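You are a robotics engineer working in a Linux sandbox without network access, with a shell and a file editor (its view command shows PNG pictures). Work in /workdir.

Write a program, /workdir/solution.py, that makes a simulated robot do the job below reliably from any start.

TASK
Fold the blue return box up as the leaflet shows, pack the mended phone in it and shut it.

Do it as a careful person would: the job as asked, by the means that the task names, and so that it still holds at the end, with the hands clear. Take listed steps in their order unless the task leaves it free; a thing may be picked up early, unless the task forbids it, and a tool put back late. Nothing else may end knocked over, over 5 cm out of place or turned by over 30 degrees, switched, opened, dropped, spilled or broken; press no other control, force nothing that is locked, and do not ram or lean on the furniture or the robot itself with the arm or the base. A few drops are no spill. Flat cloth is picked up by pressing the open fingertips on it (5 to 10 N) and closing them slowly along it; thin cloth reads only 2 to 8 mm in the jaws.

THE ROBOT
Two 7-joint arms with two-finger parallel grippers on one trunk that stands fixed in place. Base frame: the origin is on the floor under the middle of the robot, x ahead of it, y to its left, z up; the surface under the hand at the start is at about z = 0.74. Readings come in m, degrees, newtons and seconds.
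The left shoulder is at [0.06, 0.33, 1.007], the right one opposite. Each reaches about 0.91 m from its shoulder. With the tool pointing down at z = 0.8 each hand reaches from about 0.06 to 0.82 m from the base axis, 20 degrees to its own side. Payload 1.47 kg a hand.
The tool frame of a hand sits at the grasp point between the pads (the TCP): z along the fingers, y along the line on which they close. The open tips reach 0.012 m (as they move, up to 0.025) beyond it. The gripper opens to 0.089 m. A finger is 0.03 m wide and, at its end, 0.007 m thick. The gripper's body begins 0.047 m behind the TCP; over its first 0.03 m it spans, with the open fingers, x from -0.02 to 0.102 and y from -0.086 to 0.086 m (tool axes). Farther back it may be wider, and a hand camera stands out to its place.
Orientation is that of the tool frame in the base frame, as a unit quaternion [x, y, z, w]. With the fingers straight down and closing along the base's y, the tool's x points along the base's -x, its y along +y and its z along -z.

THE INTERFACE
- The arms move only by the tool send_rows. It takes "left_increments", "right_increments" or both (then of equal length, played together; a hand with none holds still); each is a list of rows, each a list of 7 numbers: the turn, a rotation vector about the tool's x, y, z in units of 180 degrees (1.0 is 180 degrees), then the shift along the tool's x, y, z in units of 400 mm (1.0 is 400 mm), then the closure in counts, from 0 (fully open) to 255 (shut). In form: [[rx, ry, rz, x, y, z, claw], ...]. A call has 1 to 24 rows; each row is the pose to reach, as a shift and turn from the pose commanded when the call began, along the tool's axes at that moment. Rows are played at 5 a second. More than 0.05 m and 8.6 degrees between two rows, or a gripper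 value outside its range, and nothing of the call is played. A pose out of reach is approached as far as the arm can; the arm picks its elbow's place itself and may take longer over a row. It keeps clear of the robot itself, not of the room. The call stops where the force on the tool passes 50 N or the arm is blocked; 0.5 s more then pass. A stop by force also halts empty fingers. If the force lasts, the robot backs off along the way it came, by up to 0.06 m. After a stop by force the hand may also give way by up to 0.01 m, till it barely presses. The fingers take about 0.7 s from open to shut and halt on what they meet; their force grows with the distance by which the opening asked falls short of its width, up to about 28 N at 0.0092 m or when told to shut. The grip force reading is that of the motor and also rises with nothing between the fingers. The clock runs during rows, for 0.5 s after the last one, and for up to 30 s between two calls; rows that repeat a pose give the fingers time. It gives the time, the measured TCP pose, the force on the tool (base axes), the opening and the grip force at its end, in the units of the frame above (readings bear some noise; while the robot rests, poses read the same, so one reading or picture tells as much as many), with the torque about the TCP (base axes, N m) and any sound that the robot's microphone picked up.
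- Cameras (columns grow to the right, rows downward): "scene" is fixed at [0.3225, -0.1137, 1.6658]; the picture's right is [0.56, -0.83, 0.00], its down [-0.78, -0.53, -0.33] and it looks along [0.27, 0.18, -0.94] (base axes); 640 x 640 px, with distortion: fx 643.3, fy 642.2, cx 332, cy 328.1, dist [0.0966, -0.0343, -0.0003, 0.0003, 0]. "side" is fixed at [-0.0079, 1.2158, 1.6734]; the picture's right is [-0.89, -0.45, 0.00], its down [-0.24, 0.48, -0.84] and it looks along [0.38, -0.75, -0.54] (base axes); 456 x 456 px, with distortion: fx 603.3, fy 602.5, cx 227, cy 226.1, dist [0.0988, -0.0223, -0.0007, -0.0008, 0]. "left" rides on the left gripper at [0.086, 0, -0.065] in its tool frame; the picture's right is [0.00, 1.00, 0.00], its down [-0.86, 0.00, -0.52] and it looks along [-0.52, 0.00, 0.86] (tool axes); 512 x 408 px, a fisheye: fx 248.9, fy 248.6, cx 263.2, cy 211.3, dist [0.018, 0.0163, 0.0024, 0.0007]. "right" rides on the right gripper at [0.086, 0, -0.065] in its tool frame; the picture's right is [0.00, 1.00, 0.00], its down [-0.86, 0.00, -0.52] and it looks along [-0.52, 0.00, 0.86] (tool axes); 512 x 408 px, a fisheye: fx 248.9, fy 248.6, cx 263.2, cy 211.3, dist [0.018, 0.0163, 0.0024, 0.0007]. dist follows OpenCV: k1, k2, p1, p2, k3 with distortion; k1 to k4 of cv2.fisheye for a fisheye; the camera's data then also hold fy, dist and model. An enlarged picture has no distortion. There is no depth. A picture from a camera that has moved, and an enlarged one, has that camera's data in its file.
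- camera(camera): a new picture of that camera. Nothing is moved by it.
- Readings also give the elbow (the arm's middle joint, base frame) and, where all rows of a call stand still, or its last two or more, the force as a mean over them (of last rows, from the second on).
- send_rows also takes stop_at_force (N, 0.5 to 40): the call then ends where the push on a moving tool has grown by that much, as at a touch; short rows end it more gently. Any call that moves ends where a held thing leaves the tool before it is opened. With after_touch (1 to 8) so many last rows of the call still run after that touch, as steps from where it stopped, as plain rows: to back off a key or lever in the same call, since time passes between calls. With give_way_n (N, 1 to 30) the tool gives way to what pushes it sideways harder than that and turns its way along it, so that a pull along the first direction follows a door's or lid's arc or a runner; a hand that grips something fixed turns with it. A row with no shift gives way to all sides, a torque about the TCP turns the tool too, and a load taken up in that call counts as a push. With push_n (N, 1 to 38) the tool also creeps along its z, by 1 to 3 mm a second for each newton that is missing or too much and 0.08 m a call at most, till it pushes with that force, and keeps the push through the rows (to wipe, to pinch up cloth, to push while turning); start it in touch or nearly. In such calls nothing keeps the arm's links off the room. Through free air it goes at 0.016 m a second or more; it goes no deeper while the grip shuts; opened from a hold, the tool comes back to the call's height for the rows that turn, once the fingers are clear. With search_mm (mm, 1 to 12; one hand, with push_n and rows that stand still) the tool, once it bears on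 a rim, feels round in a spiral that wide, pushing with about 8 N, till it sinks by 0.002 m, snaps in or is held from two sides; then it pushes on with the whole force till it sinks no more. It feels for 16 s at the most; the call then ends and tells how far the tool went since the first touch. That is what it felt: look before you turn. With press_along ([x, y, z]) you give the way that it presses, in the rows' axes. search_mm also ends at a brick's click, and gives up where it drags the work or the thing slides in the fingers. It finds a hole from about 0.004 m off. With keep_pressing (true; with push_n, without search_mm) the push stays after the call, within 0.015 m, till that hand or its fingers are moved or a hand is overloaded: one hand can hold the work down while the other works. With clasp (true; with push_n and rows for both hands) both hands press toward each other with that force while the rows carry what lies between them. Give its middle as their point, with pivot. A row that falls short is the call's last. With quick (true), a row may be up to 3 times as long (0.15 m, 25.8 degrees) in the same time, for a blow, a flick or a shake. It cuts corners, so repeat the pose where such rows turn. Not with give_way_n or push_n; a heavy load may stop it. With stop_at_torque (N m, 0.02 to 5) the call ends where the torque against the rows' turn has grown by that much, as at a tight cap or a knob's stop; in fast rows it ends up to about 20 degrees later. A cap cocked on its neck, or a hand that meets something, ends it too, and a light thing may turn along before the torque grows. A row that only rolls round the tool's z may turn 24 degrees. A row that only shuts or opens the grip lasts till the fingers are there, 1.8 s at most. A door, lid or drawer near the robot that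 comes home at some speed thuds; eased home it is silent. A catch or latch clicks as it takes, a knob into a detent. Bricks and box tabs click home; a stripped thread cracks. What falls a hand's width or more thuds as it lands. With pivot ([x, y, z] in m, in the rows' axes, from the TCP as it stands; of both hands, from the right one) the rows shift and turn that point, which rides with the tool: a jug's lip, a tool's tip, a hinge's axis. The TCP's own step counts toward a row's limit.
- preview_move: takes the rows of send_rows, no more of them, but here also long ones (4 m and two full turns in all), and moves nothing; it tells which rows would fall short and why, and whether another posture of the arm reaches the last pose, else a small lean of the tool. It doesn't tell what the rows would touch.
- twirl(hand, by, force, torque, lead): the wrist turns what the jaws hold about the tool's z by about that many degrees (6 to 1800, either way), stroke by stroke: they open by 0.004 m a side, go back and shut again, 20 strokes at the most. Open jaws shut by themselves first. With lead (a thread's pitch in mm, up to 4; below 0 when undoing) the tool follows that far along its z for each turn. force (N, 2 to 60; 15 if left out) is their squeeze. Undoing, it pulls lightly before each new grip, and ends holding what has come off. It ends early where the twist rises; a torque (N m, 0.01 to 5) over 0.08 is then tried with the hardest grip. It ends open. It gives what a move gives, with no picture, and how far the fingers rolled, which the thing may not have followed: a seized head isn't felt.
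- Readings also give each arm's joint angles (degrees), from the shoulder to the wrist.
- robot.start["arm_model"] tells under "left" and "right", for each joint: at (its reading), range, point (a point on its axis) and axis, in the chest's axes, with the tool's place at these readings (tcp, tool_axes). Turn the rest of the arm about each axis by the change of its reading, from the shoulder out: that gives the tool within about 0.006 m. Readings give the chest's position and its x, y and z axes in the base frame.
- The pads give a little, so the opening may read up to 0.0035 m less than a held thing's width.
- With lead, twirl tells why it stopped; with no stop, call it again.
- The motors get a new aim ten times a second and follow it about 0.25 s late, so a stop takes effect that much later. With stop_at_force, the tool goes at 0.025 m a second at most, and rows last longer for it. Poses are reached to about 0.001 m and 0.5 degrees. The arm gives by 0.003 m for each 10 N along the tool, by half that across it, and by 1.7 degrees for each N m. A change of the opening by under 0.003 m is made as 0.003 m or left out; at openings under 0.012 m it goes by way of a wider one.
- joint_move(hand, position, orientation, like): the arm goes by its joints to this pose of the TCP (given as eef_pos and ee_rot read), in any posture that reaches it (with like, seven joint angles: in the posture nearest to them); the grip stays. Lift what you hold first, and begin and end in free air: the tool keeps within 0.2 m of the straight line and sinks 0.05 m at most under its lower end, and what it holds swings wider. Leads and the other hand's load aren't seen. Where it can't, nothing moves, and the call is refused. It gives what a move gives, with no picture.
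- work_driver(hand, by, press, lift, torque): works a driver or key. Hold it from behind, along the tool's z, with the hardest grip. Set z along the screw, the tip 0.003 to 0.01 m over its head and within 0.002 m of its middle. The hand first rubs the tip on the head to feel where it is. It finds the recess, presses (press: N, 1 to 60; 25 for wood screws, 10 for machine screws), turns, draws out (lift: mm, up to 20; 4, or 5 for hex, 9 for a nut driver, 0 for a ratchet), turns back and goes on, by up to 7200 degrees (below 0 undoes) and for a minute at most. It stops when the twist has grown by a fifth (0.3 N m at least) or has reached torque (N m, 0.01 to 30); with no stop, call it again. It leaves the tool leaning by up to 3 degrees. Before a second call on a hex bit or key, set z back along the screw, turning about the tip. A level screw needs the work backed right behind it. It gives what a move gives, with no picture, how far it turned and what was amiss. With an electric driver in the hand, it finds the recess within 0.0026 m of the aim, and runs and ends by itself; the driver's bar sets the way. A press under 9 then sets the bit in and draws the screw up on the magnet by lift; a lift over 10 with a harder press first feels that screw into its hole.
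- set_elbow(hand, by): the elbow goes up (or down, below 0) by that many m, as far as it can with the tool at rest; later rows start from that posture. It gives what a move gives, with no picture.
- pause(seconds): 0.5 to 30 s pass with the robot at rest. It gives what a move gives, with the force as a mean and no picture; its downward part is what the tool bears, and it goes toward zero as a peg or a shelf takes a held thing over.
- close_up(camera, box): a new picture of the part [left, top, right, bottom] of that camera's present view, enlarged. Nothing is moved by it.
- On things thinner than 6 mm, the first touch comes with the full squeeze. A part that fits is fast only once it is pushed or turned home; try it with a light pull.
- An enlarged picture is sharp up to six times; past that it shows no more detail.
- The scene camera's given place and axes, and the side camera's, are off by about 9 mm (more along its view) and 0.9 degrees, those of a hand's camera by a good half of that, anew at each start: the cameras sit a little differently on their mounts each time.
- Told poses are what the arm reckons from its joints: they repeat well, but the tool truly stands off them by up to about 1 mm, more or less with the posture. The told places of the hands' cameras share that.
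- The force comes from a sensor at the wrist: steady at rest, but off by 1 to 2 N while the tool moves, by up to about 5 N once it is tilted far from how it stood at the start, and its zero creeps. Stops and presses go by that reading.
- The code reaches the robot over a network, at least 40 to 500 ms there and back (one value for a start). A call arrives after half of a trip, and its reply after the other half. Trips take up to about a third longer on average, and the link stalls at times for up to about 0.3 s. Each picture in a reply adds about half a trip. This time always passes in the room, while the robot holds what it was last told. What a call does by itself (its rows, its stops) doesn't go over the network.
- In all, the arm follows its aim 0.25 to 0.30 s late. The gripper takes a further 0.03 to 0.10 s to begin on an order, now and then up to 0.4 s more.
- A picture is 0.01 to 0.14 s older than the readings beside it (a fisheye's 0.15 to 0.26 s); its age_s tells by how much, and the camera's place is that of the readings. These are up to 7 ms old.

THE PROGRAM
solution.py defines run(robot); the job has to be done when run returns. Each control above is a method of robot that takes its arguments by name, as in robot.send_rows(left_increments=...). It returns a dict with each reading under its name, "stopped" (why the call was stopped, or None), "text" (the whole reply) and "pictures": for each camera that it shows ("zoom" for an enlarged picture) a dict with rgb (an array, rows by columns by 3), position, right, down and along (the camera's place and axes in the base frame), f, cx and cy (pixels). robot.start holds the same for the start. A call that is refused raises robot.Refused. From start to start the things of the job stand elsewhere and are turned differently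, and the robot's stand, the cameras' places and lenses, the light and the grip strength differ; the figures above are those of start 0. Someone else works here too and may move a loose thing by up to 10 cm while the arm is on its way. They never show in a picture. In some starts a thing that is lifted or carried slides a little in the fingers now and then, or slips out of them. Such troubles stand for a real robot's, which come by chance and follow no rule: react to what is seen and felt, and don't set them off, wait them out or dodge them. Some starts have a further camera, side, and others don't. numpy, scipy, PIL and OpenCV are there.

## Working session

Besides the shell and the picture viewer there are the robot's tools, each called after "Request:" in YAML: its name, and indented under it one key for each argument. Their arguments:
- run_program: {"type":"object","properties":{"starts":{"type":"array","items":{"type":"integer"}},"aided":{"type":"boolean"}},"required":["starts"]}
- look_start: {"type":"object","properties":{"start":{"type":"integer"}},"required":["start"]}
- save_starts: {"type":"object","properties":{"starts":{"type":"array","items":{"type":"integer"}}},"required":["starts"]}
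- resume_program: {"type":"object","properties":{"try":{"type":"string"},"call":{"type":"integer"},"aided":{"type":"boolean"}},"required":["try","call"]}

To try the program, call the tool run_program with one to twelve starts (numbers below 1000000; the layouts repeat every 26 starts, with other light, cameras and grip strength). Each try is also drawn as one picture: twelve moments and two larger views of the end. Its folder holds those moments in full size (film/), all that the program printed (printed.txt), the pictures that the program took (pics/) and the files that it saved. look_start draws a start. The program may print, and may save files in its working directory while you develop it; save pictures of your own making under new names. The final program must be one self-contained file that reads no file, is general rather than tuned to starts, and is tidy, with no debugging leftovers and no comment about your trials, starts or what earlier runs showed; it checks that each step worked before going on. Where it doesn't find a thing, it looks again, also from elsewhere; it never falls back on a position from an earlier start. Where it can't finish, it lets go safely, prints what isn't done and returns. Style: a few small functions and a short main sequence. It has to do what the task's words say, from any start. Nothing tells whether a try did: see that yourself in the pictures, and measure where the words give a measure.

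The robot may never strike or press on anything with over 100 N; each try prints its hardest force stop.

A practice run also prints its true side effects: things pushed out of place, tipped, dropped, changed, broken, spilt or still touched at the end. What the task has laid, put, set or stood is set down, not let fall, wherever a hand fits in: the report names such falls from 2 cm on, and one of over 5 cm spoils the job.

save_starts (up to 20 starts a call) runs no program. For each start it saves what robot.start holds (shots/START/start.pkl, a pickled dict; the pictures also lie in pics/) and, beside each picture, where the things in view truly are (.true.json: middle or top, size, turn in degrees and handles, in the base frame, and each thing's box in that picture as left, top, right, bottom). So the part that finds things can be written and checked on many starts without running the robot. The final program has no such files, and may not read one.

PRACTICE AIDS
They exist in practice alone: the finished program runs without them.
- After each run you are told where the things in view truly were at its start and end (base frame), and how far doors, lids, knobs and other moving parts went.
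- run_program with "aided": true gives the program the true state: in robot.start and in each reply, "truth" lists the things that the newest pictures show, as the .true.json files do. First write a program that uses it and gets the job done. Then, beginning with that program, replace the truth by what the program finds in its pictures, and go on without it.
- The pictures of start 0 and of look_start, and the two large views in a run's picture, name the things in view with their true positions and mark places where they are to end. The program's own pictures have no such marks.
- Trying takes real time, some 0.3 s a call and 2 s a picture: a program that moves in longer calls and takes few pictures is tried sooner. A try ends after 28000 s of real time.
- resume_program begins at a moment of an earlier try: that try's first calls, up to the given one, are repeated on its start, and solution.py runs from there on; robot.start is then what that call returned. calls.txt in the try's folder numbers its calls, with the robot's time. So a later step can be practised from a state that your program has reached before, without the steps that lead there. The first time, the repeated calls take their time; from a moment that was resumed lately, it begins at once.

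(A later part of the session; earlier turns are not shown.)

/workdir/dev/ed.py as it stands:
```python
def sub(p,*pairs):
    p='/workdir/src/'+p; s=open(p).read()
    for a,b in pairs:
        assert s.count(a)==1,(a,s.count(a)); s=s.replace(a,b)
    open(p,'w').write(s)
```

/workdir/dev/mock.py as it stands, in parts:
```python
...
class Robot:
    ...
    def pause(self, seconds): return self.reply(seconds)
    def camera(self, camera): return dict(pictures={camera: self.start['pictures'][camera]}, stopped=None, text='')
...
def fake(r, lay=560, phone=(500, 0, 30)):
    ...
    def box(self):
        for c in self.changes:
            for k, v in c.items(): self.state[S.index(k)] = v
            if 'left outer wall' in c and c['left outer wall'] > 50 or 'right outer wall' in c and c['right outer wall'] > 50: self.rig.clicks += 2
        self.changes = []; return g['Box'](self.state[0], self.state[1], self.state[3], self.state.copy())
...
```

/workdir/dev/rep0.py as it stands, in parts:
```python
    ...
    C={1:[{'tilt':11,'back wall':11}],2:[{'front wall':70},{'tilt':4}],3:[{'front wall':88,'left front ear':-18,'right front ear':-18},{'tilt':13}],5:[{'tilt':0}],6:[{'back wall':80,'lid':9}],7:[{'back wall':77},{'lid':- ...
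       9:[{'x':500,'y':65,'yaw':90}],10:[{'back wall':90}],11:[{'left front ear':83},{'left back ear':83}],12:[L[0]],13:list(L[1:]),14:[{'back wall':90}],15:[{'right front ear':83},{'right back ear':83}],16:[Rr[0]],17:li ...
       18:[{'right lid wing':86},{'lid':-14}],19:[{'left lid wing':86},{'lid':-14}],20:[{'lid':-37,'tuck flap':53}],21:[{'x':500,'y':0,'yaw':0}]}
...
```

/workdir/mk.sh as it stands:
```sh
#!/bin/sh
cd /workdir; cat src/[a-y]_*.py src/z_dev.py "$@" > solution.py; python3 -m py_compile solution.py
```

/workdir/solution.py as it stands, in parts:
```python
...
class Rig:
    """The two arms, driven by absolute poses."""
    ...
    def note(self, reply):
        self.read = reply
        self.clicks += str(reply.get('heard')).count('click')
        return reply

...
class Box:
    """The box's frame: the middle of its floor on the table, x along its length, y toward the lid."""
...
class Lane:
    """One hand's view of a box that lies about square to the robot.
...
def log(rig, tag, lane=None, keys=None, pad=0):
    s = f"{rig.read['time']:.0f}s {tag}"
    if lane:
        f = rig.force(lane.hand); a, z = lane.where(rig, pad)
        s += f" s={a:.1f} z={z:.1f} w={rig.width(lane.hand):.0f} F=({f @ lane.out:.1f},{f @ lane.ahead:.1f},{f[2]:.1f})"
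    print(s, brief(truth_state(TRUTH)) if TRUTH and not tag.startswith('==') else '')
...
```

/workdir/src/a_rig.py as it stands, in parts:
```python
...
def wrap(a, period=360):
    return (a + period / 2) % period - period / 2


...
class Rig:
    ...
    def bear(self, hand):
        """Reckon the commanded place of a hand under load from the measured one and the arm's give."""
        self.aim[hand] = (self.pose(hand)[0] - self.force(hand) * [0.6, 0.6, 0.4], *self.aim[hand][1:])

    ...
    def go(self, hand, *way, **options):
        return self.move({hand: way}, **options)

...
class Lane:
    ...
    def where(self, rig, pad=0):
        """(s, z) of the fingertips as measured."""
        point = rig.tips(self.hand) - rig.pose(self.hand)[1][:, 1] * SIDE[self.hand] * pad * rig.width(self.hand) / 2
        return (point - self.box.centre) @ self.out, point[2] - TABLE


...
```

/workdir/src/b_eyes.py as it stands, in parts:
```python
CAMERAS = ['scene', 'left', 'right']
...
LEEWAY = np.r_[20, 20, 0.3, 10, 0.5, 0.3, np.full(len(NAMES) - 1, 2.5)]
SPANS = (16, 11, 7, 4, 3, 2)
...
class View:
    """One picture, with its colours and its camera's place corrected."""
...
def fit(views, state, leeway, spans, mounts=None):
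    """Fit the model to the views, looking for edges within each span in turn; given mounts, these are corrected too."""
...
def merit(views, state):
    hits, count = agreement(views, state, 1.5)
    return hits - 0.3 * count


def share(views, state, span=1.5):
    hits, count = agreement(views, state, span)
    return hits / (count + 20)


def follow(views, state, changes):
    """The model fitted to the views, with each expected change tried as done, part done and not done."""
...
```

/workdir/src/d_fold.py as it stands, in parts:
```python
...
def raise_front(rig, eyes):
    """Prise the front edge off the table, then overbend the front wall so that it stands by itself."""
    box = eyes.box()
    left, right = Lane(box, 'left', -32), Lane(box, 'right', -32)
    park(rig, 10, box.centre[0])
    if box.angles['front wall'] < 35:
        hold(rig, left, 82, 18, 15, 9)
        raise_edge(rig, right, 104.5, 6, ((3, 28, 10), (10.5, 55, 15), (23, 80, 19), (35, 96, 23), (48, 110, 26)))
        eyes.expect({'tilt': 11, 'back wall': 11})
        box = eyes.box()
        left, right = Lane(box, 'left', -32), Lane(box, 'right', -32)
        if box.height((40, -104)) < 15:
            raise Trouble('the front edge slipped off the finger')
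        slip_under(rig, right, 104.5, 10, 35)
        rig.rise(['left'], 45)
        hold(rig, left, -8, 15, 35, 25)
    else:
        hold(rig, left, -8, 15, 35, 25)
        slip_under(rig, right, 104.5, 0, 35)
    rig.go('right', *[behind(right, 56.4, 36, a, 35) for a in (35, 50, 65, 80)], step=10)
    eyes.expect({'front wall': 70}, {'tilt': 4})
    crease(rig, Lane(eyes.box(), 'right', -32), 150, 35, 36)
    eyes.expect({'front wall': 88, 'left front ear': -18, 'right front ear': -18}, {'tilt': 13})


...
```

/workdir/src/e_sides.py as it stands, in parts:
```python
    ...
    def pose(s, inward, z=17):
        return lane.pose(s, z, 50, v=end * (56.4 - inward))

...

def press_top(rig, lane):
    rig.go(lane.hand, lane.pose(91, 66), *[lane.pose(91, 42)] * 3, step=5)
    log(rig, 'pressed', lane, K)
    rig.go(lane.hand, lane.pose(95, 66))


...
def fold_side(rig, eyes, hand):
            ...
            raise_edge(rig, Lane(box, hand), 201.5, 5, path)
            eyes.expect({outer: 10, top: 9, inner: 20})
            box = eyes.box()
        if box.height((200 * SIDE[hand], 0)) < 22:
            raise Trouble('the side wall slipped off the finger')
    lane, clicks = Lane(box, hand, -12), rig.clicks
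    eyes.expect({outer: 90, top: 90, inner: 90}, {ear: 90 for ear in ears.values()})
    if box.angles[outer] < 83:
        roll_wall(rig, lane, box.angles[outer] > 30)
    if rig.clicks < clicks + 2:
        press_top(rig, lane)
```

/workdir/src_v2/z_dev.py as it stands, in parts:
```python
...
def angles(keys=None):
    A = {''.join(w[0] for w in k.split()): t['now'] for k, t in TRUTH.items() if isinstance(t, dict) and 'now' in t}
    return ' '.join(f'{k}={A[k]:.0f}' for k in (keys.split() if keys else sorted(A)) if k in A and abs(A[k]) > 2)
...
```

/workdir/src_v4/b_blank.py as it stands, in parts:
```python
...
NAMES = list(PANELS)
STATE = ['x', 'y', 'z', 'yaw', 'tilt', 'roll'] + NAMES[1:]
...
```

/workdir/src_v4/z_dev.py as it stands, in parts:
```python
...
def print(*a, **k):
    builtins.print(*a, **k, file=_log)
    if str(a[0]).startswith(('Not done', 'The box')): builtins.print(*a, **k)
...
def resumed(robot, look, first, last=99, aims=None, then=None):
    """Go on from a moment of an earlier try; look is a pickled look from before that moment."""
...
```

```bash
cd /workdir; cat runs/106*/log.txt | cut -c1-200
```

```text
357s LOOK0 0.71 [505,65,91] fw=82 bw=91 l=-23 lfe=86 lbe=84 low=12 lwt=7 liw=23 rfe=-13 | err (0.8,0.4,-0.2) lfe=86/0 lbe=84/0
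371s rolled s=68.5 z=9.1 w=35 F=(-2.2,0.0,0.8) [504,64,90] fw=83 bw=90 l=-21 lfe=89 lbe=89 low=88 lwt=16 liw=127 rfe=-13
373s closing s=95.4 z=8.6 w=17 F=(-2.4,-0.2,-2.8) [503,61,91] fw=84 bw=90 l=-21 lfe=90 lbe=90 low=91 lwt=40 liw=128 rfe=-13
374s closed s=96.0 z=9.0 w=10 F=(1.6,0.7,-3.0) [503,64,91] fw=84 bw=90 l=-21 lfe=90 lbe=90 low=91 lwt=56 liw=123 rfe=-13
376s up s=94.8 z=27.4 w=14 F=(-0.6,-0.4,-3.8) [504,63,91] tilt=4 fw=84 bw=92 l=-21 lfe=90 lbe=90 low=90 lwt=48 liw=124 rfe=-13
379s pinched s=96.4 z=22.8 w=10 F=(2.1,0.5,-0.1) [503,63,91] fw=84 bw=92 l=-21 lfe=90 lbe=90 low=91 lwt=56 liw=123 rfe=-13
380s down 16 21.9 s=96.1 z=16.9 w=9 F=(3.0,0.4,2.1) [504,64,91] fw=85 bw=92 l=-21 lfe=90 lbe=90 low=91 lwt=58 liw=121 rfe=-13
382s down 10 21.5 s=95.4 z=14.9 w=9 F=(4.4,-1.7,8.8) [504,65,91] fw=85 bw=92 l=-21 lfe=90 lbe=90 low=90 lwt=59 liw=120 rfe=-13
383s down 5 21.8 s=95.1 z=13.4 w=9 F=(6.4,-2.8,15.8) [505,65,91] fw=85 bw=92 l=-21 lfe=90 lbe=90 low=90 lwt=60 liw=120 rfe=-13
384s down 0 21.6 s=94.9 z=12.9 w=9 F=(7.8,-5.2,23.0) [505,66,91] fw=85 bw=91 l=-21 lfe=90 lbe=90 low=90 lwt=60 liw=120 rfe=-13
385s down -4 21.5 s=94.7 z=12.7 w=9 F=(10.2,-8.6,30.0) [505,66,91] fw=85 bw=91 l=-21 lfe=90 lbe=90 low=90 lwt=60 liw=119 rfe=-13
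387s down -8 21.8 s=94.6 z=9.6 w=10 F=(10.6,-8.6,30.8) [505,66,91] fw=85 bw=90 l=-21 lfe=90 lbe=90 low=90 lwt=61 liw=119 rfe=-13
389s easing s=95.0 z=7.2 w=13 F=(-1.0,0.0,0.2) [504,64,91] fw=85 bw=90 l=-21 lfe=90 lbe=90 low=90 lwt=54 liw=122 rfe=-13
392s free s=95.6 z=70.5 w=36 F=(-0.1,-0.1,-0.3) [503,63,90] fw=85 bw=90 l=-21 lfe=83 lbe=87 low=52 lwt=34 liw=72 rfe=-13
```

```bash
cd /workdir; python3 - <<'E'
from PIL import Image
d='runs/098_start1015/pics/'
W=Image.new('RGB',(1600,800))
for k,n in enumerate((399,433,469,505)):
    W.paste(Image.open(f'{d}{n}_scene.png').crop((160,345,260,470)).resize((400,500),Image.BICUBIC),(k*400,0))
    W.paste(Image.open(f'{d}{n+1}_left.png').crop((265,15,425,135)).resize((400,300),Image.BICUBIC),(k*400,500))
W.point(lambda v:int(255*(v/255)**0.6)).save('dev/v.png')
E
```

```text
(no output)
```

View /workdir/dev/v.png

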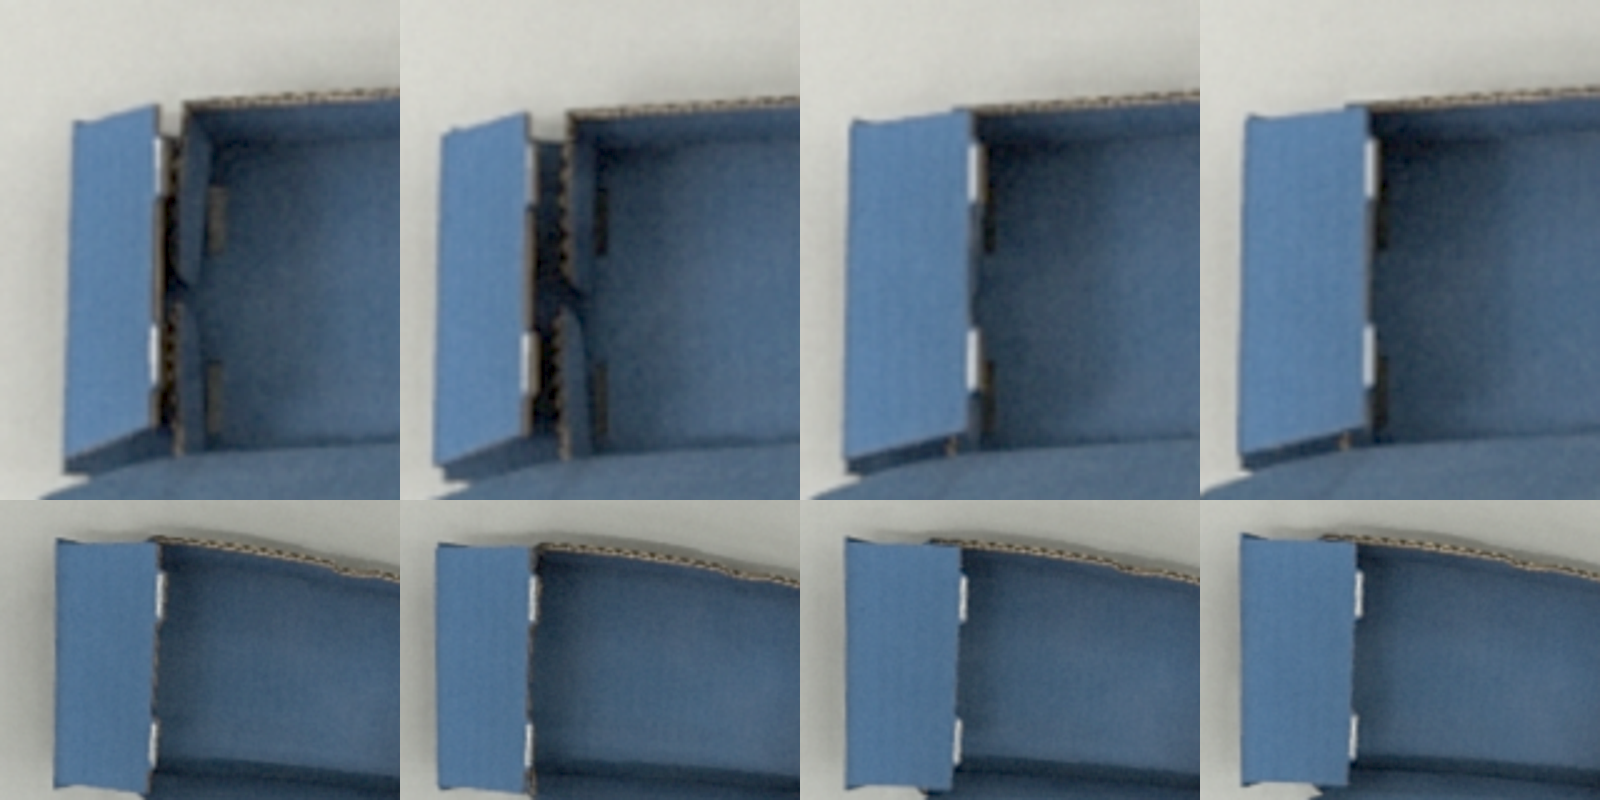

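```bash
cd /workdir; cat runs/098_start1015/pics/399_scene.json; cat > dev/refit.py <<'E'
import sys,json,pickle,glob,numpy as np,cv2
src=''.join(open(f).read() for f in sorted(glob.glob('/workdir/src/[a-b]_*.py'))); exec(src)
np.set_printoptions(suppress=True,precision=1,linewidth=160)
SHORT = STATE[:6] + [''.join(w[0] for w in n.split()) for n in NAMES[1:]]
def brief(s): return f'[{s[0]:.0f},{s[1]:.0f},{wrap(s[3]):.0f}] ' + ' '.join(f'{n}={a:.0f}' for n, a in list(zip(SHORT, s))[4:] if abs(a) > 3)
def load(run,n,d):
    V=[]
    for k,c in enumerate(CAMERAS):
        j=json.load(open(f'/workdir/runs/{run}/pics/{n+k:03d}_{c}.json'))
        lens=dict(d['pics'][c]); lens.update({a:b for a,b in j.items() if a in lens}); lens['rgb']=cv2.imread(f'/workdir/runs/{run}/pics/{n+k:03d}_{c}.png')[...,::-1]
        V.append(View(c,lens,d['casts'][c],d['mounts'][c]))
    return V
E
cat > dev/r1.py <<'E'
exec(open('/workdir/dev/refit.py').read())
d=pickle.load(open('/workdir/runs/099_start1015/look040.pkl','rb'))
for n in (349,362,375,399,409,433,443,469,505):
    V=load('098_start1015',n,d); s=d['state'].copy()
    best=None
    for g in ((0,0,0),(10,12,17),(45,58,36),(45,35,70)):
      for e in (85,-20):
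        t=s.copy(); L=LEEWAY.copy()
        for nme,a in zip(('right outer wall','right wall top','right inner wall','right front ear','right back ear'),(*g,e,max(e,0))): t[STATE.index(nme)]=a; L[STATE.index(nme)]=15
        f=fit(V,t,L,SPANS); m=merit(V,f)
        if best is None or m>best[0]: best=m,f
    print(n,f'{share(V,best[1]):.2f}',brief(best[1]))
E
python3 dev/r1.py
```

```text
{"position": [0.3295, -0.0052, 1.6485], "right": [-0.0469, -0.9989, 0.0], "down": [-0.9388, 0.0441, -0.3417], "along": [0.3413, -0.016, -0.9398], "f": 697.8, "cx": 332.0, "cy": 328.1, "fy": 696.7, "dist": [0.0966, -0.0343, -0.0003, 0.0003, 0], "model": "radial", "age_s": 0.057}349 0.63 [537,68,90] fw=88 bw=90 l=-21 lfe=90 lbe=90 low=90 lwt=91 liw=90 rfe=-12 rwt=3
362 0.66 [537,69,90] fw=89 bw=90 l=-21 lfe=90 lbe=90 low=89 lwt=89 liw=90 rfe=81 rbe=80
375 0.66 [538,67,90] fw=89 bw=90 l=-21 lfe=90 lbe=90 low=89 lwt=90 liw=90 rfe=81 rbe=84 row=8 rwt=16 riw=15
399 0.60 [536,70,91] fw=89 bw=89 l=-20 lfe=90 lbe=90 low=87 lwt=91 liw=90 rfe=86 rbe=85 row=42 rwt=65 riw=30
409 0.64 [535,71,91] fw=89 bw=90 l=-22 lfe=90 lbe=90 low=90 lwt=91 liw=90 rfe=82 rbe=85 row=41 rwt=51 riw=43
433 0.58 [536,75,91] fw=92 bw=89 l=-20 lfe=90 lbe=90 low=87 lwt=91 liw=90 rfe=85 rbe=85 row=42 rwt=32 riw=73 rlw=-3
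443 0.60 [536,77,91] fw=92 bw=90 l=-22 lfe=90 lbe=90 low=90 lwt=91 liw=90 rfe=85 rbe=85 row=41 rwt=26 riw=73
469 0.59 [537,79,91] fw=92 bw=89 l=-20 lfe=90 lbe=90 low=88 lwt=91 liw=90 rfe=85 rbe=85 row=51 rwt=41 riw=73
505 0.62 [539,81,91] fw=91 bw=90 l=-20 lfe=90 lbe=90 low=88 lwt=91 liw=90 rfe=85 rbe=85 row=51 rwt=43 riw=71
```

```bash
cd /workdir; awk '$2>=375 && $2<=420' runs/081_start0/calls.txt | tr '\n' '|'; grep -n "def roll_wall" -A 32 runs/081_start0/solution.py | grep "tip(" ; cat > dev/x2.py <<'E'

def run(robot):
    rig = Rig(robot)
    for c in ('right', 'side', 'scene', 'left'):
        with suppress(Exception): robot.camera(camera=c)
    rig.note(robot.pause(seconds=0.5)); log(rig, 'now', Lane(Box(525, 65, 90), 'right'), K, -1)
    print(rig.read['right_finger_force'], rig.read['right_torque'], rig.read['right_joint angles'], rig.read['right_elbow'])
E
./mk.sh dev/x2.py
```

```text
253 376.0 s send_rows|254 378.8 s send_rows|255 382.0 s send_rows|256 386.4 s send_rows|257 388.1 s send_rows|258 389.6 s send_rows|259 406.1 s send_rows|260 412.2 s send_rows|261 415.9 s send_rows|262 417.6 s send_rows|263 418.5 s send_rows|848-    def tip(*points):
858-    rig.go(hand, *tip((s, z, 20, 0), *[(s - 2, z - 2, 5, 0)] * 5), swing=4, push_n=20, along=rig.aim[hand][1][:, 2])
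861-    rig.go(hand, *tip((86, 49, 0, 0), (83, 49, -8, 8), (80, 50, -8, 32), (72, 47, 0, 37), (62, 42, 0, 42)), step=4, gape=5)
864-    rig.go(hand, *tip((58, 33, 0, 45), (60, 22, 0, 43)), step=5)
866-    rig.go(hand, *tip((65, 14, 0, 39), (69, 9, 0, 35)), step=5)
868-    rig.go(hand, *tip((77, 8, 0, 28), (83, 8, 0, 21), (89, 10, 0, 12)), step=4, gape=4)
```

```bash
cd /workdir; cp -r src src_v5; python3 - <<'E'
s=open('src/e_sides.py').read()
a=s.index('def roll_wall'); b=s.index('def press_top')
new='''def inner_tip(lane, *stages):
    """Poses for the inner pad's tip at these (s, z, lean, opening)."""
    return [lane.pose(*stage, -1) for stage in stages]


def stand_wall(rig, lane):
    """Stand the outer wall up, bend its top over by pressing close to the fold, and get astride of it."""
    hand = lane.hand
    rig.go(hand, lane.pose(225, 100, 35), lane.pose(225, 30, 35), lane.pose(210, 18, 35), step=25)
    rig.go(hand, *[lane.pose(s, z, 35) for s, z in ((187, 9), (178, 22), (156, 39), (130, 55), (113, 61), (98, 62))], step=12)
    log(rig, 'rising', lane, K, -1)
    along = rig.aim[hand][1][:, 2]
    rig.go(hand, *[rig.aim[hand]] * 10, push_n=20, along=along, keep_pressing=True)
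    log(rig, 'peak', lane, K, -1)
    s, z = lane.where(rig)
    rig.go(hand, *inner_tip(lane, (s, z, 20, 0), *[(s - 2, z - 2, 5, 0)] * 5), swing=4, push_n=20, along=along)
    log(rig, 'corner', lane, K, -1)
    rig.bear(hand)
    rig.go(hand, *inner_tip(lane, (84, 49, 0, 0), (82, 50, -8, 8), (80, 51, -8, 32), (78, 50, -4, 54), (77, 49, 12, 54)), step=4, gape=5)
    log(rig, 'open', lane, K, -1)


def catch_wall(rig, lane):
    """Get astride of a side wall that is already curled, and stand it up."""
    rig.go(lane.hand, *inner_tip(lane, (175, 120, 50, 46), (150, 76, 52, 46)), step=25)
    for stage in ((125, 62, 52, 46), (112, 57, 45, 46), (98, 58, 34, 44), (86, 55, 22, 42)):
        rig.go(lane.hand, *inner_tip(lane, stage), step=8)
        log(rig, 'catch', lane, K, -1)


def roll_wall(rig, lane):
    """With the outer finger behind the outer wall, roll the inner wall down over the ears and pinch it home."""
    hand = lane.hand
    rig.go(hand, *inner_tip(lane, (74, 46, 10, 32)), step=5, gape=6)
    log(rig, 'astride', lane, K, -1)
    rig.go(hand, *inner_tip(lane, (64, 38, 3, 42), (59, 29, 0, 46), (60, 22, 0, 44)), step=5)
    log(rig, 'half', lane, K, -1)
    rig.go(hand, *inner_tip(lane, (65, 14, 0, 39), (69, 9, 0, 35)), step=5)
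    log(rig, 'rolled', lane, K, -1)
    rig.go(hand, *inner_tip(lane, (77, 8, 0, 28), (83, 8, 0, 21), (89, 10, 0, 12)), step=4, gape=4)
    log(rig, 'closing', lane, K)
    rig.go(hand, *[lane.pose(95, 11)] * 3, step=3)
    log(rig, 'closed', lane, K)
    rig.go(hand, lane.pose(95, 11, 0, 36), gape=6)
    rig.go(hand, lane.pose(95, 70, 0, 36), step=20)
    log(rig, 'free', lane, K)


'''
s=s[:a]+new+s[b:]
s=s.replace("""        roll_wall(rig, lane, box.angles[outer] > 30)
""","""        (catch_wall if box.angles[outer] > 30 else stand_wall)(rig, lane)
        roll_wall(rig, lane)
""")
open('src/e_sides.py','w').write(s)
E
cat > dev/x1.py <<'E'

def run(robot):
    def then(rig, eyes):
        hand = 'right'; rig.aim['left'] = (*rig.pose('left'), 0); rig.bear('left')
        box = eyes.box()
        lane = Lane(box, hand, -12)
        stand_wall(rig, lane)
        rig.go(hand, lane.pose(120, 130, 12, 54), lane.pose(190, 130))
        log(rig, 'escaped', lane, K)
        catch_wall(rig, lane); roll_wall(rig, lane); press_top(rig, lane)
    resumed(robot, '/workdir/runs/096_start43/look031.pkl', 99, aims={'left': 0, 'right': 0}, then=then)
E
./mk.sh dev/x1.py
```

```text
(no output)
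```

Request:
resume_program:
  try: "096_start43"
  call: 242
  aided: true

```text
start 43: the program ran to its end; ended at 399 s after 24 calls; force stops 0; side effects: return box back is still touched; return box right back ear is still touched; picture: runs/107_start43/film.png
truly, at the start (base frame, m): blue return box middle [0.548, 0.087, 0.741], turned -11.0 degrees; mended phone middle [0.434, -0.169, 0.748], turned -131.0 degrees; blue return box inside top [0.549, 0.091, 0.743], turned -11.0 degrees; blue return box left lid wing middle [0.475, 0.265, 0.741], turned to 0.0 degrees (shut 90.0, open 0.0); blue return box left back ear middle [0.445, 0.187, 0.741], turned to 0.0 degrees (shut 90.0, open 0.0); blue return box lid middle [0.577, 0.244, 0.741], turned to -0.0 degrees (shut 90.0, open 0.0); blue return box left front ear middle [0.416, 0.031, 0.741], turned to -0.0 degrees (shut 90.0, open 0.0); blue return box front wall middle [0.533, 0.008, 0.741], turned to 0.0 degrees (shut 90.0, open 0.0); blue return box back wall middle [0.563, 0.166, 0.741], turned to -0.0 degrees (shut 90.0, open 0.0); blue return box tuck flap middle [0.591, 0.318, 0.741], turned to -0.0 degrees (shut 90.0, open 0.0); blue return box left outer wall middle [0.428, 0.11, 0.741], turned to 0.0 degrees (shut 90.0, open 0.0); blue return box left wall top middle [0.401, 0.115, 0.741], turned to 0.0 degrees (shut 90.0, open 0.0); blue return box left inner wall middle [0.374, 0.12, 0.741], turned to 0.0 degrees (shut 90.0, open 0.0); blue return box right front ear middle [0.651, -0.013, 0.741], turned to -0.0 degrees (shut 90.0, open 0.0); blue return box right lid wing middle [0.68, 0.226, 0.741], turned to 0.0 degrees (shut 90.0, open 0.0); blue return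 box right back ear middle [0.68, 0.143, 0.741], turned to 0.0 degrees (shut 90.0, open 0.0)
truly, at the end (base frame, m): blue return box middle [0.503, 0.063, 0.742], turned 91.0 degrees; mended phone middle [0.523, -0.294, 0.748], turned -90.0 degrees; blue return box inside top [0.499, 0.063, 0.743], turned 91.0 degrees; blue return box right back ear middle [0.446, 0.182, 0.764], turned to 0.3 degrees (shut 90.0, open 0.0); blue return box left wall top middle [0.504, -0.032, 0.79], turned to 93.2 degrees (shut 90.0, open 0.0); blue return box left outer wall middle [0.504, -0.035, 0.766], turned to 89.4 degrees (shut 90.0, open 0.0); blue return box left inner wall middle [0.504, -0.028, 0.766], turned to 85.9 degrees (shut 90.0, open 0.0); blue return box left back ear middle [0.472, -0.032, 0.765], turned to 89.5 degrees (shut 90.0, open 0.0); blue return box left lid wing middle [0.428, -0.041, 0.843], turned to 0.3 degrees (shut 90.0, open 0.0); blue return box right outer wall middle [0.502, 0.186, 0.742], turned to 0.7 degrees (shut 90.0, open 0.0); blue return box right lid wing middle [0.426, 0.167, 0.843], turned to 0.1 degrees (shut 90.0, open 0.0); blue return box left front ear middle [0.537, -0.031, 0.766], turned to 89.5 degrees (shut 90.0, open 0.0); blue return box right wall top middle [0.502, 0.213, 0.742], turned to -0.0 degrees (shut 90.0, open 0.0); blue return box right inner wall middle [0.502, 0.24, 0.742], turned to -0.0 degrees (shut 90.0, open 0.0); blue return box back wall middle [0.447, 0.063, 0.766], turned to 89.9 degrees (shut 90.0, open 0.0); blue return box lid middle [0.427, 0.063, 0.841], turned to -20.7 degrees (shut 90.0, open 0.0)
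truly, parts that move: blue return box left lid wing turns from 90 (shut) to 0 (open) degrees: 0 at the start, 0 to 0.3 on the way, 0.3 at the end; blue return box left back ear turns from 90 (shut) to 0 (open) degrees: 0 at the start, 0 to 104.7 on the way, 89.5 at the end; blue return box lid turns from 90 (shut) to 0 (open) degrees: -0 at the start, -20.7 to -0 on the way, -20.7 at the end; blue return box left front ear turns from 90 (shut) to 0 (open) degrees: -0 at the start, -0 to 95.7 on the way, 89.5 at the end; blue return box front wall turns from 90 (shut) to 0 (open) degrees: 0 at the start, 0 to 86.1 on the way, 86.1 at the end; blue return box back wall turns from 90 (shut) to 0 (open) degrees: -0 at the start, -0 to 89.9 on the way, 89.9 at the end; blue return box tuck flap turns from 90 (shut) to 0 (open) degrees: -0 at the start, -0 to -0 on the way, -0 at the end; blue return box left outer wall turns from 90 (shut) to 0 (open) degrees: 0 at the start, 0 to 91.1 on the way, 89.4 at the end
```

```bash
cd /workdir; cat runs/107*/log.txt | cut -c1-200
```

```text
357s LOOK0 0.71 [505,65,91] fw=82 bw=91 l=-23 lfe=86 lbe=84 low=12 lwt=7 liw=22 rfe=-13 | err (0.8,0.5,-0.2) lfe=86/0 lbe=84/0
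363s rising s=98.5 z=63.0 w=0 F=(0.7,0.1,0.8) [504,64,91] fw=83 bw=90 l=-21 lfe=89 lbe=89 low=87 lwt=10 liw=33 rfe=-13
366s peak s=87.7 z=53.2 w=0 F=(4.3,-4.6,15.9) [505,65,91] fw=83 bw=90 l=-21 lfe=95 lbe=102 low=91 lwt=77 liw=27 rfe=-13
369s corner s=84.9 z=49.5 w=0 F=(8.0,-1.7,17.9) [505,66,91] fw=83 bw=90 l=-21 lfe=96 lbe=105 low=91 lwt=87 liw=29 rfe=-13
373s open s=78.3 z=46.4 w=55 F=(-1.4,-1.2,2.6) [503,64,90] fw=83 bw=90 l=-21 lfe=87 lbe=88 low=76 lwt=74 liw=42 rfe=-13
375s escaped s=192.7 z=126.1 w=0 F=(-0.4,0.3,-0.1) [503,64,90] fw=85 bw=90 l=-21 lfe=87 lbe=88 low=50 lwt=46 liw=26 rfe=-13
379s catch s=127.0 z=57.8 w=46 F=(-0.6,-0.1,-0.3) [503,63,90] fw=85 bw=90 l=-21 lfe=83 lbe=86 low=50 lwt=46 liw=26 rfe=-13
380s catch s=114.0 z=54.4 w=46 F=(-0.1,-0.1,0.7) [503,63,90] fw=85 bw=90 l=-21 lfe=84 lbe=87 low=56 lwt=63 liw=30 rfe=-13
381s catch s=99.9 z=54.8 w=44 F=(0.2,-0.3,0.9) [503,63,90] fw=85 bw=90 l=-21 lfe=86 lbe=88 low=70 lwt=66 liw=33 rfe=-13
382s catch s=87.4 z=52.2 w=44 F=(0.2,-0.5,0.9) [503,64,91] fw=85 bw=90 l=-21 lfe=88 lbe=89 low=81 lwt=70 liw=33 rfe=-13
384s astride s=76.9 z=42.7 w=31 F=(-0.3,0.1,1.5) [503,64,91] fw=85 bw=90 l=-21 lfe=89 lbe=89 low=87 lwt=80 liw=39 rfe=-13
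386s half s=62.0 z=18.7 w=44 F=(-0.2,-0.2,1.8) [503,63,90] fw=84 bw=90 l=-21 lfe=90 lbe=89 low=88 lwt=90 liw=46 rfe=-13
388s rolled s=70.1 z=7.7 w=35 F=(-0.2,-0.6,3.6) [503,63,90] fw=86 bw=90 l=-21 lfe=93 lbe=90 low=90 lwt=96 liw=57 rfe=-13
390s closing s=96.2 z=6.3 w=13 F=(-3.2,0.1,0.2) [503,62,90] fw=86 bw=90 l=-21 lfe=90 lbe=90 low=90 lwt=71 liw=104 rfe=-13
392s closed s=97.7 z=6.2 w=9 F=(1.2,1.1,0.0) [503,63,90] fw=86 bw=90 l=-21 lfe=90 lbe=90 low=90 lwt=70 liw=110 rfe=-13
396s free s=97.3 z=66.7 w=36 F=(-0.0,-0.2,0.1) [503,63,91] fw=86 bw=90 l=-21 lfe=90 lbe=90 low=90 lwt=76 liw=103 rfe=-13
  HEARD 'click, click'
398s pressed s=91.1 z=49.8 w=0 F=(3.0,-6.2,19.7) [503,63,91] fw=86 bw=90 l=-21 lfe=90 lbe=90 low=90 lwt=94 liw=87 rfe=-13
```

```bash
cd /workdir; python3 - <<'E'
exec(open('dev/ed.py').read())
sub('src/e_sides.py',("    log(rig, 'open', lane, K, -1)\n","    log(rig, 'open', lane, K, -1)\n    rig.bear(hand)\n"))
E
ls runs/098_start1019/pics/*scene.png | xargs -n1 basename | cut -c1-3 | tr '\n' ' '; echo; grep -v camera runs/098_start1019/calls.txt | awk '$1>170 {printf "%s %s %s|", $1,$2,substr($4,1,1)}'; echo; grep -n "LOOK\|==" runs/099_start1019/log.txt | cut -c1-130 | sed -n 8,26p
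```

```text
000 005 007 050 052 058 063 073 079 084 101 105 111 116 126 131 141 146 155 163 180 194 210 221 229 244 259 271 284 297 322 333 357 368 392 403 427 
171 218.6 s|172 220.9 s|173 223.5 s|174 225.3 s|175 226.5 p|179 229.0 s|180 233.9 s|181 235.3 s|182 236.7 s|183 237.9 s|184 250.6 p|185 253.4 s|186 254.8 s|187 256.3 s|188 258.4 s|189 260.6 s|190 261.8 p|194 264.3 j|195 265.5 j|196 269.1 s|197 271.3 s|198 273.6 s|199 276.2 s|200 277.4 p|204 280.7 s|205 281.9 s|206 283.4 s|207 287.4 s|208 288.6 p|212 294.1 s|213 299.1 s|214 300.4 s|215 313.2 p|216 316.1 s|217 317.9 s|218 319.3 s|219 320.7 s|220 323.5 s|221 325.6 s|222 326.9 p|226 329.5 j|227 330.7 j|228 333.2 s|229 334.9 s|230 337.3 s|231 340.5 s|232 343.9 s|233 345.7 s|234 347.2 s|235 350.4 s|236 351.6 p|240 353.9 j|241 355.9 j|242 359.1 s|243 362.6 s|244 370.8 s|245 372.4 s|246 374.8 s|247 376.0 p|251 380.2 s|252 384.4 s|253 390.1 p|254 394.5 s|255 397.3 s|256 401.1 s|257 406.8 p|258 410.4 s|259 411.6 p|263 415.5 s|264 416.7 s|265 418.4 s|266 419.9 s|267 421.9 s|268 423.3 s|269 424.7 s|270 428.8 s|271 431.4 s|272 432.6 p|276 435.7 s|277 439.5 s|278 442.2 s|279 445.4 s|280 451.0 s|281 454.2 s|282 456.0 s|283 458.1 s|284 460.6 s|285 462.2 s|286 464.7 s|287 466.1 s|288 468.7 s|289 469.7 s|290 473.5 s|291 475.2 s|292 476.6 s|293 479.0 s|294 482.2 s|295 483.4 p|299 487.5 j|300 488.9 j|301 492.1 s|302 495.7 s|303 499.4 s|304 501.0 s|305 502.5 s|306 503.8 p|310 507.6 s|311 511.4 s|312 514.1 s|313 517.3 s|314 522.9 s|315 525.7 s|316 527.5 s|317 529.1 s|318 531.7 s|319 533.3 s|320 535.8 s|321 537.2 s|322 539.8 s|323 540.8 s|324 543.6 s|325 545.3 s|326 546.7 s|327 549.1 s|328 551.2 s|329 552.4 p|333 557.4 j|334 559.1 j|335 562.3 s|336 565.9 s|337 573.8 s|338 575.4 s|339 576.9 s|340 578.2 p|344 582.0 s|345 585.8 s|346 588.5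 s|347 591.7 s|348 597.3 s|349 600.4 s|350 602.2 s|351 603.8 s|352 606.1 s|353 607.6 s|354 610.0 s|355 611.4 s|356 614.0 s|357 615.0 s|358 617.5 s|359 619.1 s|360 620.5 s|361 623.0 s|362 626.0 s|363 627.2 p|367 632.1 j|368 633.7 j|369 636.9 s|370 640.5 s|371 644.2 s|372 645.8 s|373 647.4 s|374 648.6 p|378 652.4 s|379 656.1 s|380 658.9 s|381 662.1 s|382 667.7 s|383 670.3 s|384 672.0 s|385 673.6 s|386 675.8 s|387 677.4 s|388 680.0 s|389 681.3 s|390 683.9 s|391 684.9 s|392 688.7 s|393 690.5 s|394 691.9 s|395 694.2 s|396 697.5 s|397 698.7 p|401 702.7 s|402 704.5 s|
16:138s LOOK20 0.61 [346,2,-13]  | err (-0.7,0.1,0.4) 
17:143s LOOK21 0.61 [347,2,-13]  | err (-0.4,-0.3,0.4) 
19:154s LOOK22 0.58 [358,3,-5]  | err (-0.4,-0.6,-0.1) 
20:157s LOOK23 0.61 [358,3,-5]  | err (-0.4,-0.6,-0.1) 
22:167s LOOK24 0.62 [364,5,-2]  | err (-0.4,-0.3,0.3) 
23:175s LOOK25 0.73 [364,5,-2]  | err (0.2,-0.1,0.3) 
24:175s == sliding the blank into place (1) 
30:202s LOOK26 0.57 [364,5,-2] tilt=10 bw=10 | err (0.2,-0.8,0.2) 
33:220s LOOK27 0.54 [364,8,-2] tilt=7 fw=63 bw=13 | err (0.5,-0.4,0.3) 
39:257s LOOK28 0.67 [362,14,-2] fw=86 bw=15 lfe=-14 rfe=-11 | err (0.8,0.4,0.1) 
40:257s == raising the front wall (1) 
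42:271s LOOK29 0.64 [361,14,-2] fw=84 bw=14 lfe=-15 rfe=-11 | err (0.5,0.2,0.2) 
45:282s LOOK30 0.50 [361,14,-2] fw=83 bw=80 l=10 lfe=-14 rfe=-10 | err (0.4,0.3,0.1) 
51:324s LOOK31 0.68 [361,13,-2] fw=84 bw=78 l=-21 lfe=-13 rfe=-11 | err (0.3,0.4,0.2) 
52:324s == raising the back wall (1) 
54:348s LOOK32 0.61 [434,65,90] fw=88 bw=77 l=-23 lfe=-13 rfe=-12 | err (2.0,0.5,0.4) 
55:348s == turning the box (1) 
58:372s LOOK33 0.63 [435,68,90] fw=87 bw=91 l=-23 lfe=-13 rfe=-12 | err (1.6,0.6,0.4) 
63:406s LOOK34 0.63 [435,67,90] fw=84 bw=91 l=-24 lfe=78 lbe=82 rfe=-10 | err (1.1,-1.2,0.3) Traceback (most recent call last):
  File "<stdin>", line 2, in <module>
  File "<string>", line 2, in sub
FileNotFoundError: [Errno 2] No such file or directory: '/workdir/src/src/e_sides.py'
```

```bash
cd /workdir; python3 - <<'E'
exec(open('dev/ed.py').read())
sub('e_sides.py',("    log(rig, 'open', lane, K, -1)\n","    log(rig, 'open', lane, K, -1)\n    rig.bear(hand)\n"))
E
python3 - <<'E'
from PIL import Image
d='/workdir/runs/098_start1019/pics/'
W=Image.new('RGB',(1536,408*3))
for k,n in enumerate((259,271,284,297,322,333)):
    a=Image.open(f'{d}{n:03d}_scene.png').crop((130,220,386,560)).resize((307,408))
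    b=Image.open(f'{d}{n+2:03d}_right.png').crop((20,0,481,408))
    W.paste(a,(k%2*768,k//2*408)); W.paste(b,(k%2*768+307,k//2*408))
W.point(lambda v:int(255*(v/255)**0.75)).save('/workdir/dev/v.png')
E
```

```text
(no output)
```

View /workdir/dev/v.png

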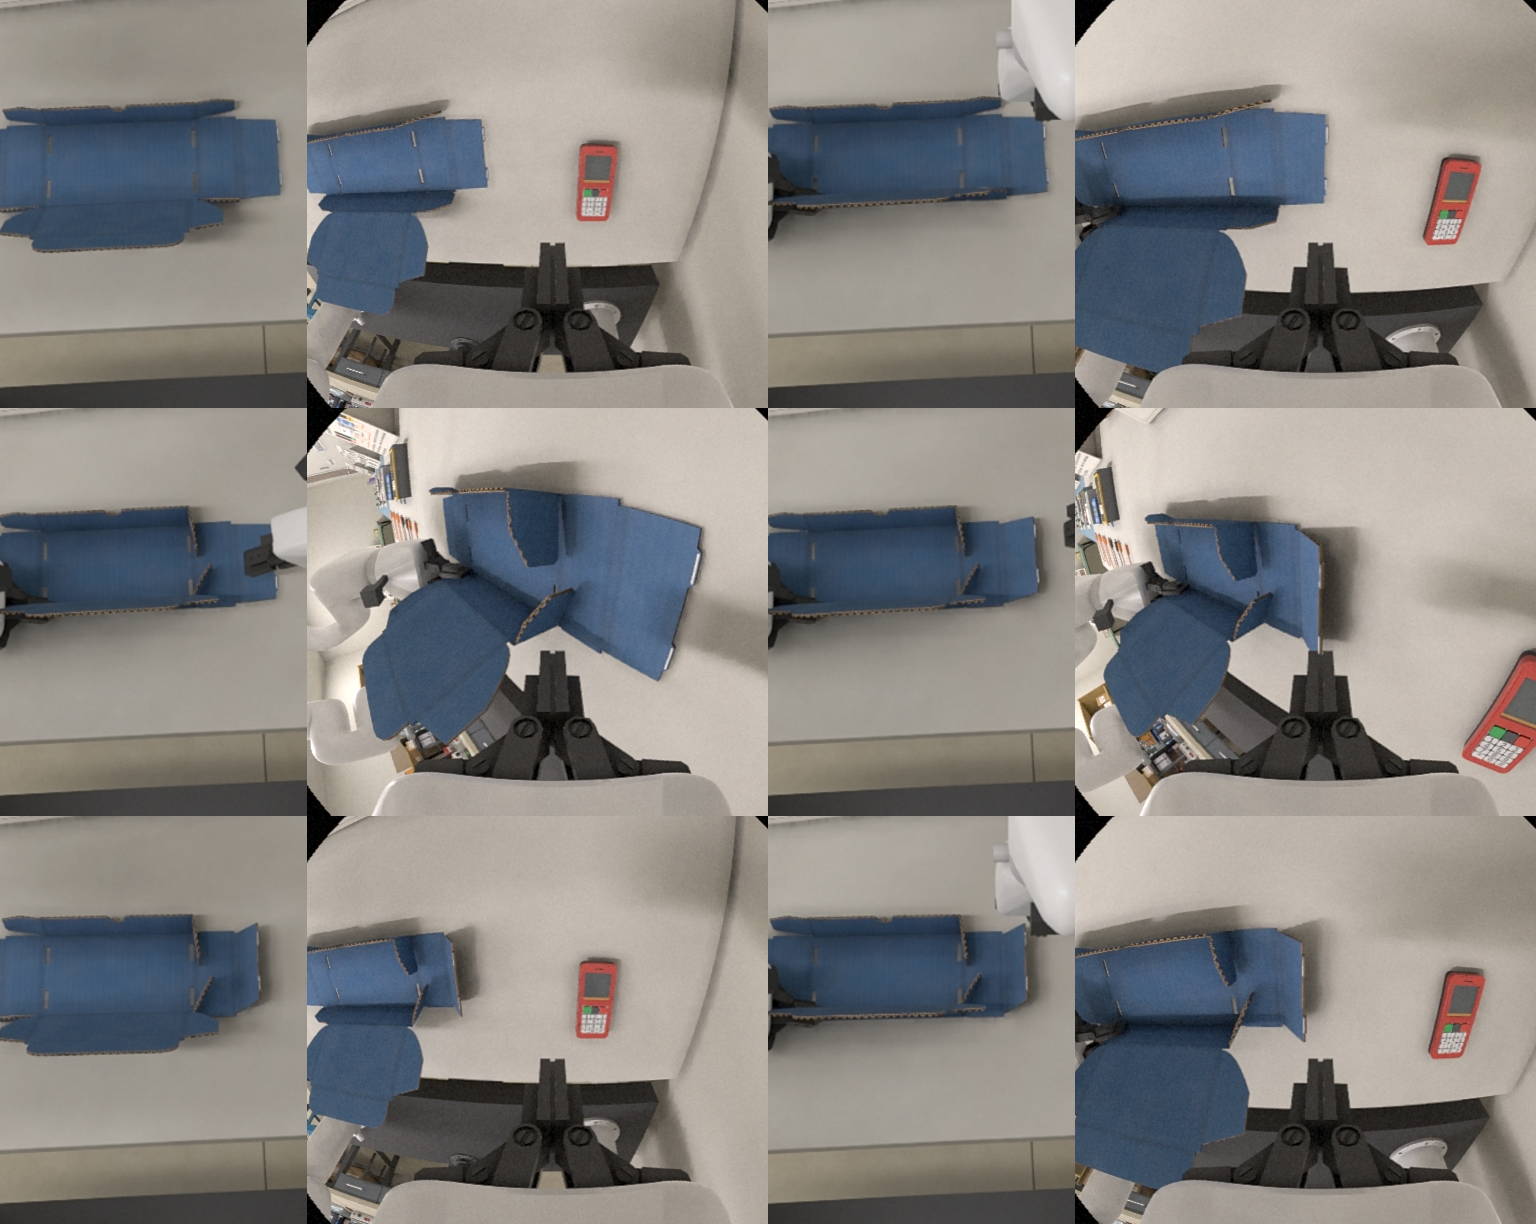

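```bash
cd /workdir; awk '/== turning the box/{p=1} p{print} / rising /{exit}' runs/088_start34/log.txt | cut -c1-170 | head -22; cat > dev/r1.py <<'E'
exec(open('/workdir/dev/refit.py').read())
d=pickle.load(open('/workdir/runs/099_start1019/look033.pkl','rb'))
s=d['state'].copy(); s[:2]=444,66
ears={'left front ear':83},{'left back ear':83}
for n,ch in ((259,[]),(271,[{'back wall':90}]),(284,list(ears)),(297,[{'left outer wall':10,'left wall top':9,'left inner wall':20}]),(322,[{'left outer wall':90,'left wall top':90,'left inner wall':90},{'left front ear':90,'left back ear':90}]),(333,[{'back wall':90}])):
    V=load('098_start1019',n,d); f=follow(V,s,ch)
    for name in ['x','y','yaw',*(a for c in ch for a in c)]: s[STATE.index(name)]=f[STATE.index(name)]
    print(n,f'{share(V,f):.2f}',brief(f))
E
python3 dev/r1.py; grep -h " ear s=" runs/08[48]*/log.txt runs/09[69]*/log.txt | sed 's/.* ear //' | awk '{print $1,$4,$6,$7,$8}' | sed 's/tilt=[0-9]* //' | awk 'NR%4==2' | head -50 | column -c 200
```

```text
281s == turning the box (1) 
292s astride s=82.1 z=18.2 w=50 F=(0.7,-0.3,0.0) [500,64,90] fw=90 bw=75 l=-22 lfe=-22 rfe=-22
301s clamped s=82.0 z=18.4 w=3 F=(1.6,-2.8,8.6) [503,65,90] fw=89 bw=90 l=-21 lfe=-22 rfe=-22
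304s LOOK29 0.54 [505,66,90] fw=90 bw=90 l=-22 lfe=-22 rfe=-21 | err (1.7,1.1,0.1) 
313s ear s=70.4 z=17.8 w=0 F=(0.8,-0.4,-0.1) [504,66,91] fw=87 bw=89 l=-21 lfe=142 rfe=-22
323s off s=159.5 z=65.3 w=0 F=(0.0,0.1,-0.4) [504,66,90] fw=86 bw=89 l=-21 lfe=82 rfe=-22
329s ear s=84.0 z=16.6 w=0 F=(18.6,1.3,0.9) [519,87,98] fw=86 bw=89 l=-21 lfe=82 lbe=90 rfe=-22 rbe=8
338s off s=159.9 z=65.4 w=0 F=(0.1,0.1,-0.6) [505,67,91] fw=86 bw=89 l=-21 lfe=82 lbe=51 rfe=-22
339s LOOK30 0.69 [506,67,90] fw=86 bw=90 l=-23 lfe=77 lbe=50 rfe=-21 | err (1.2,0.5,-0.6) 
339s TROUBLE an ear does not stay in [505,67,91] fw=86 bw=89 l=-21 lfe=82 lbe=51 rfe=-22
351s LOOK31 0.59 [506,66,91] fw=85 bw=81 l=-25 lfe=77 lbe=49 rfe=-22 | err (1.1,-0.8,0.5) 
360s astride s=83.2 z=17.3 w=50 F=(1.1,-0.6,0.5) [505,67,90] fw=86 bw=78 l=-21 lfe=82 lbe=51 rfe=-22
370s clamped s=83.0 z=17.2 w=3 F=(1.8,-3.1,8.4) [507,68,91] fw=86 bw=90 l=-21 lfe=82 lbe=51 rfe=-22
373s LOOK32 0.53 [508,69,90] fw=86 bw=90 l=-22 lfe=78 lbe=49 rfe=-22 | err (0.8,1.4,0.5) 
382s ear s=71.0 z=17.9 w=0 F=(0.7,0.5,-0.4) [507,68,90] fw=86 bw=89 l=-21 lfe=82 lbe=145 rfe=-22
392s off s=160.1 z=64.8 w=0 F=(0.2,0.2,-0.3) [507,68,90] fw=86 bw=90 l=-21 lfe=82 lbe=84 rfe=-22
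393s LOOK33 0.66 [508,68,90] fw=86 bw=91 l=-23 lfe=77 lbe=81 rfe=-21 | err (0.9,0.4,0.1) 
398s table -1.0 s=209.0 z=1.1 w=45 F=(0.7,-2.1,4.6) [507,68,90] fw=86 bw=89 l=-21 lfe=82 lbe=84 rfe=-22
399s table -0.1 s=208.7 z=1.3 w=45 F=(0.3,-0.3,2.5) [507,68,90] fw=86 bw=89 l=-21 lfe=82 lbe=84 rfe=-22
401s edge 199.0 s=199.4 z=1.1 w=45 F=(1.7,0.2,2.7) [507,68,90] fw=86 bw=89 l=-21 lfe=82 lbe=84 rfe=-22
402s edge 196.0 s=198.7 z=1.2 w=46 F=(4.5,-0.3,3.4) [507,68,90] fw=86 bw=89 l=-21 lfe=82 lbe=84 rfe=-22
403s edge 194.8 s=198.4 z=1.2 w=46 F=(5.1,-1.1,4.1) [507,69,90] fw=86 bw=89 l=-21 lfe=82 lbe=84 rfe=-22
259 0.59 [435,63,90] fw=88 bw=78 l=-23 tf=-4 lfe=-12 rfe=-11
271 0.60 [437,65,90] fw=86 bw=91 l=-23 lfe=-12 rfe=-11
284 0.64 [438,67,90] fw=83 bw=91 l=-24 lfe=83 lbe=80 rfe=-9
297 0.65 [439,68,90] fw=84 bw=90 l=-23 lfe=83 lbe=80 lwt=9 liw=24 rfe=-9
322 0.45 [440,65,89] fw=83 bw=84 l=-22 lfe=88 lbe=87 lwt=28 liw=31 rfe=-11
333 0.56 [440,66,89] fw=83 bw=92 l=-23 lfe=87 lbe=87 lwt=27 liw=31 rfe=-11bash: column: command not found
```

```bash
cd /workdir; awk '$2>=320 && $2<=336' runs/088_start34/calls.txt | tr '\n' '|'; cat > dev/x2.py <<'E'

def run(robot):
    rig = Rig(robot)
    for c in ('right', 'side', 'scene', 'left'):
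        with suppress(Exception): robot.camera(camera=c)
    rig.note(robot.pause(seconds=0.5)); log(rig, 'now', Lane(Box(505, 66, 90), 'right'), K)
    print(rig.read['right_ft_force'], rig.read['right_torque'], rig.read['left_ft_force'])
E
./mk.sh dev/x2.py
```

```text
224 322.8 s send_rows|225 325.4 s send_rows|226 328.9 s send_rows|227 334.5 s pause|
```

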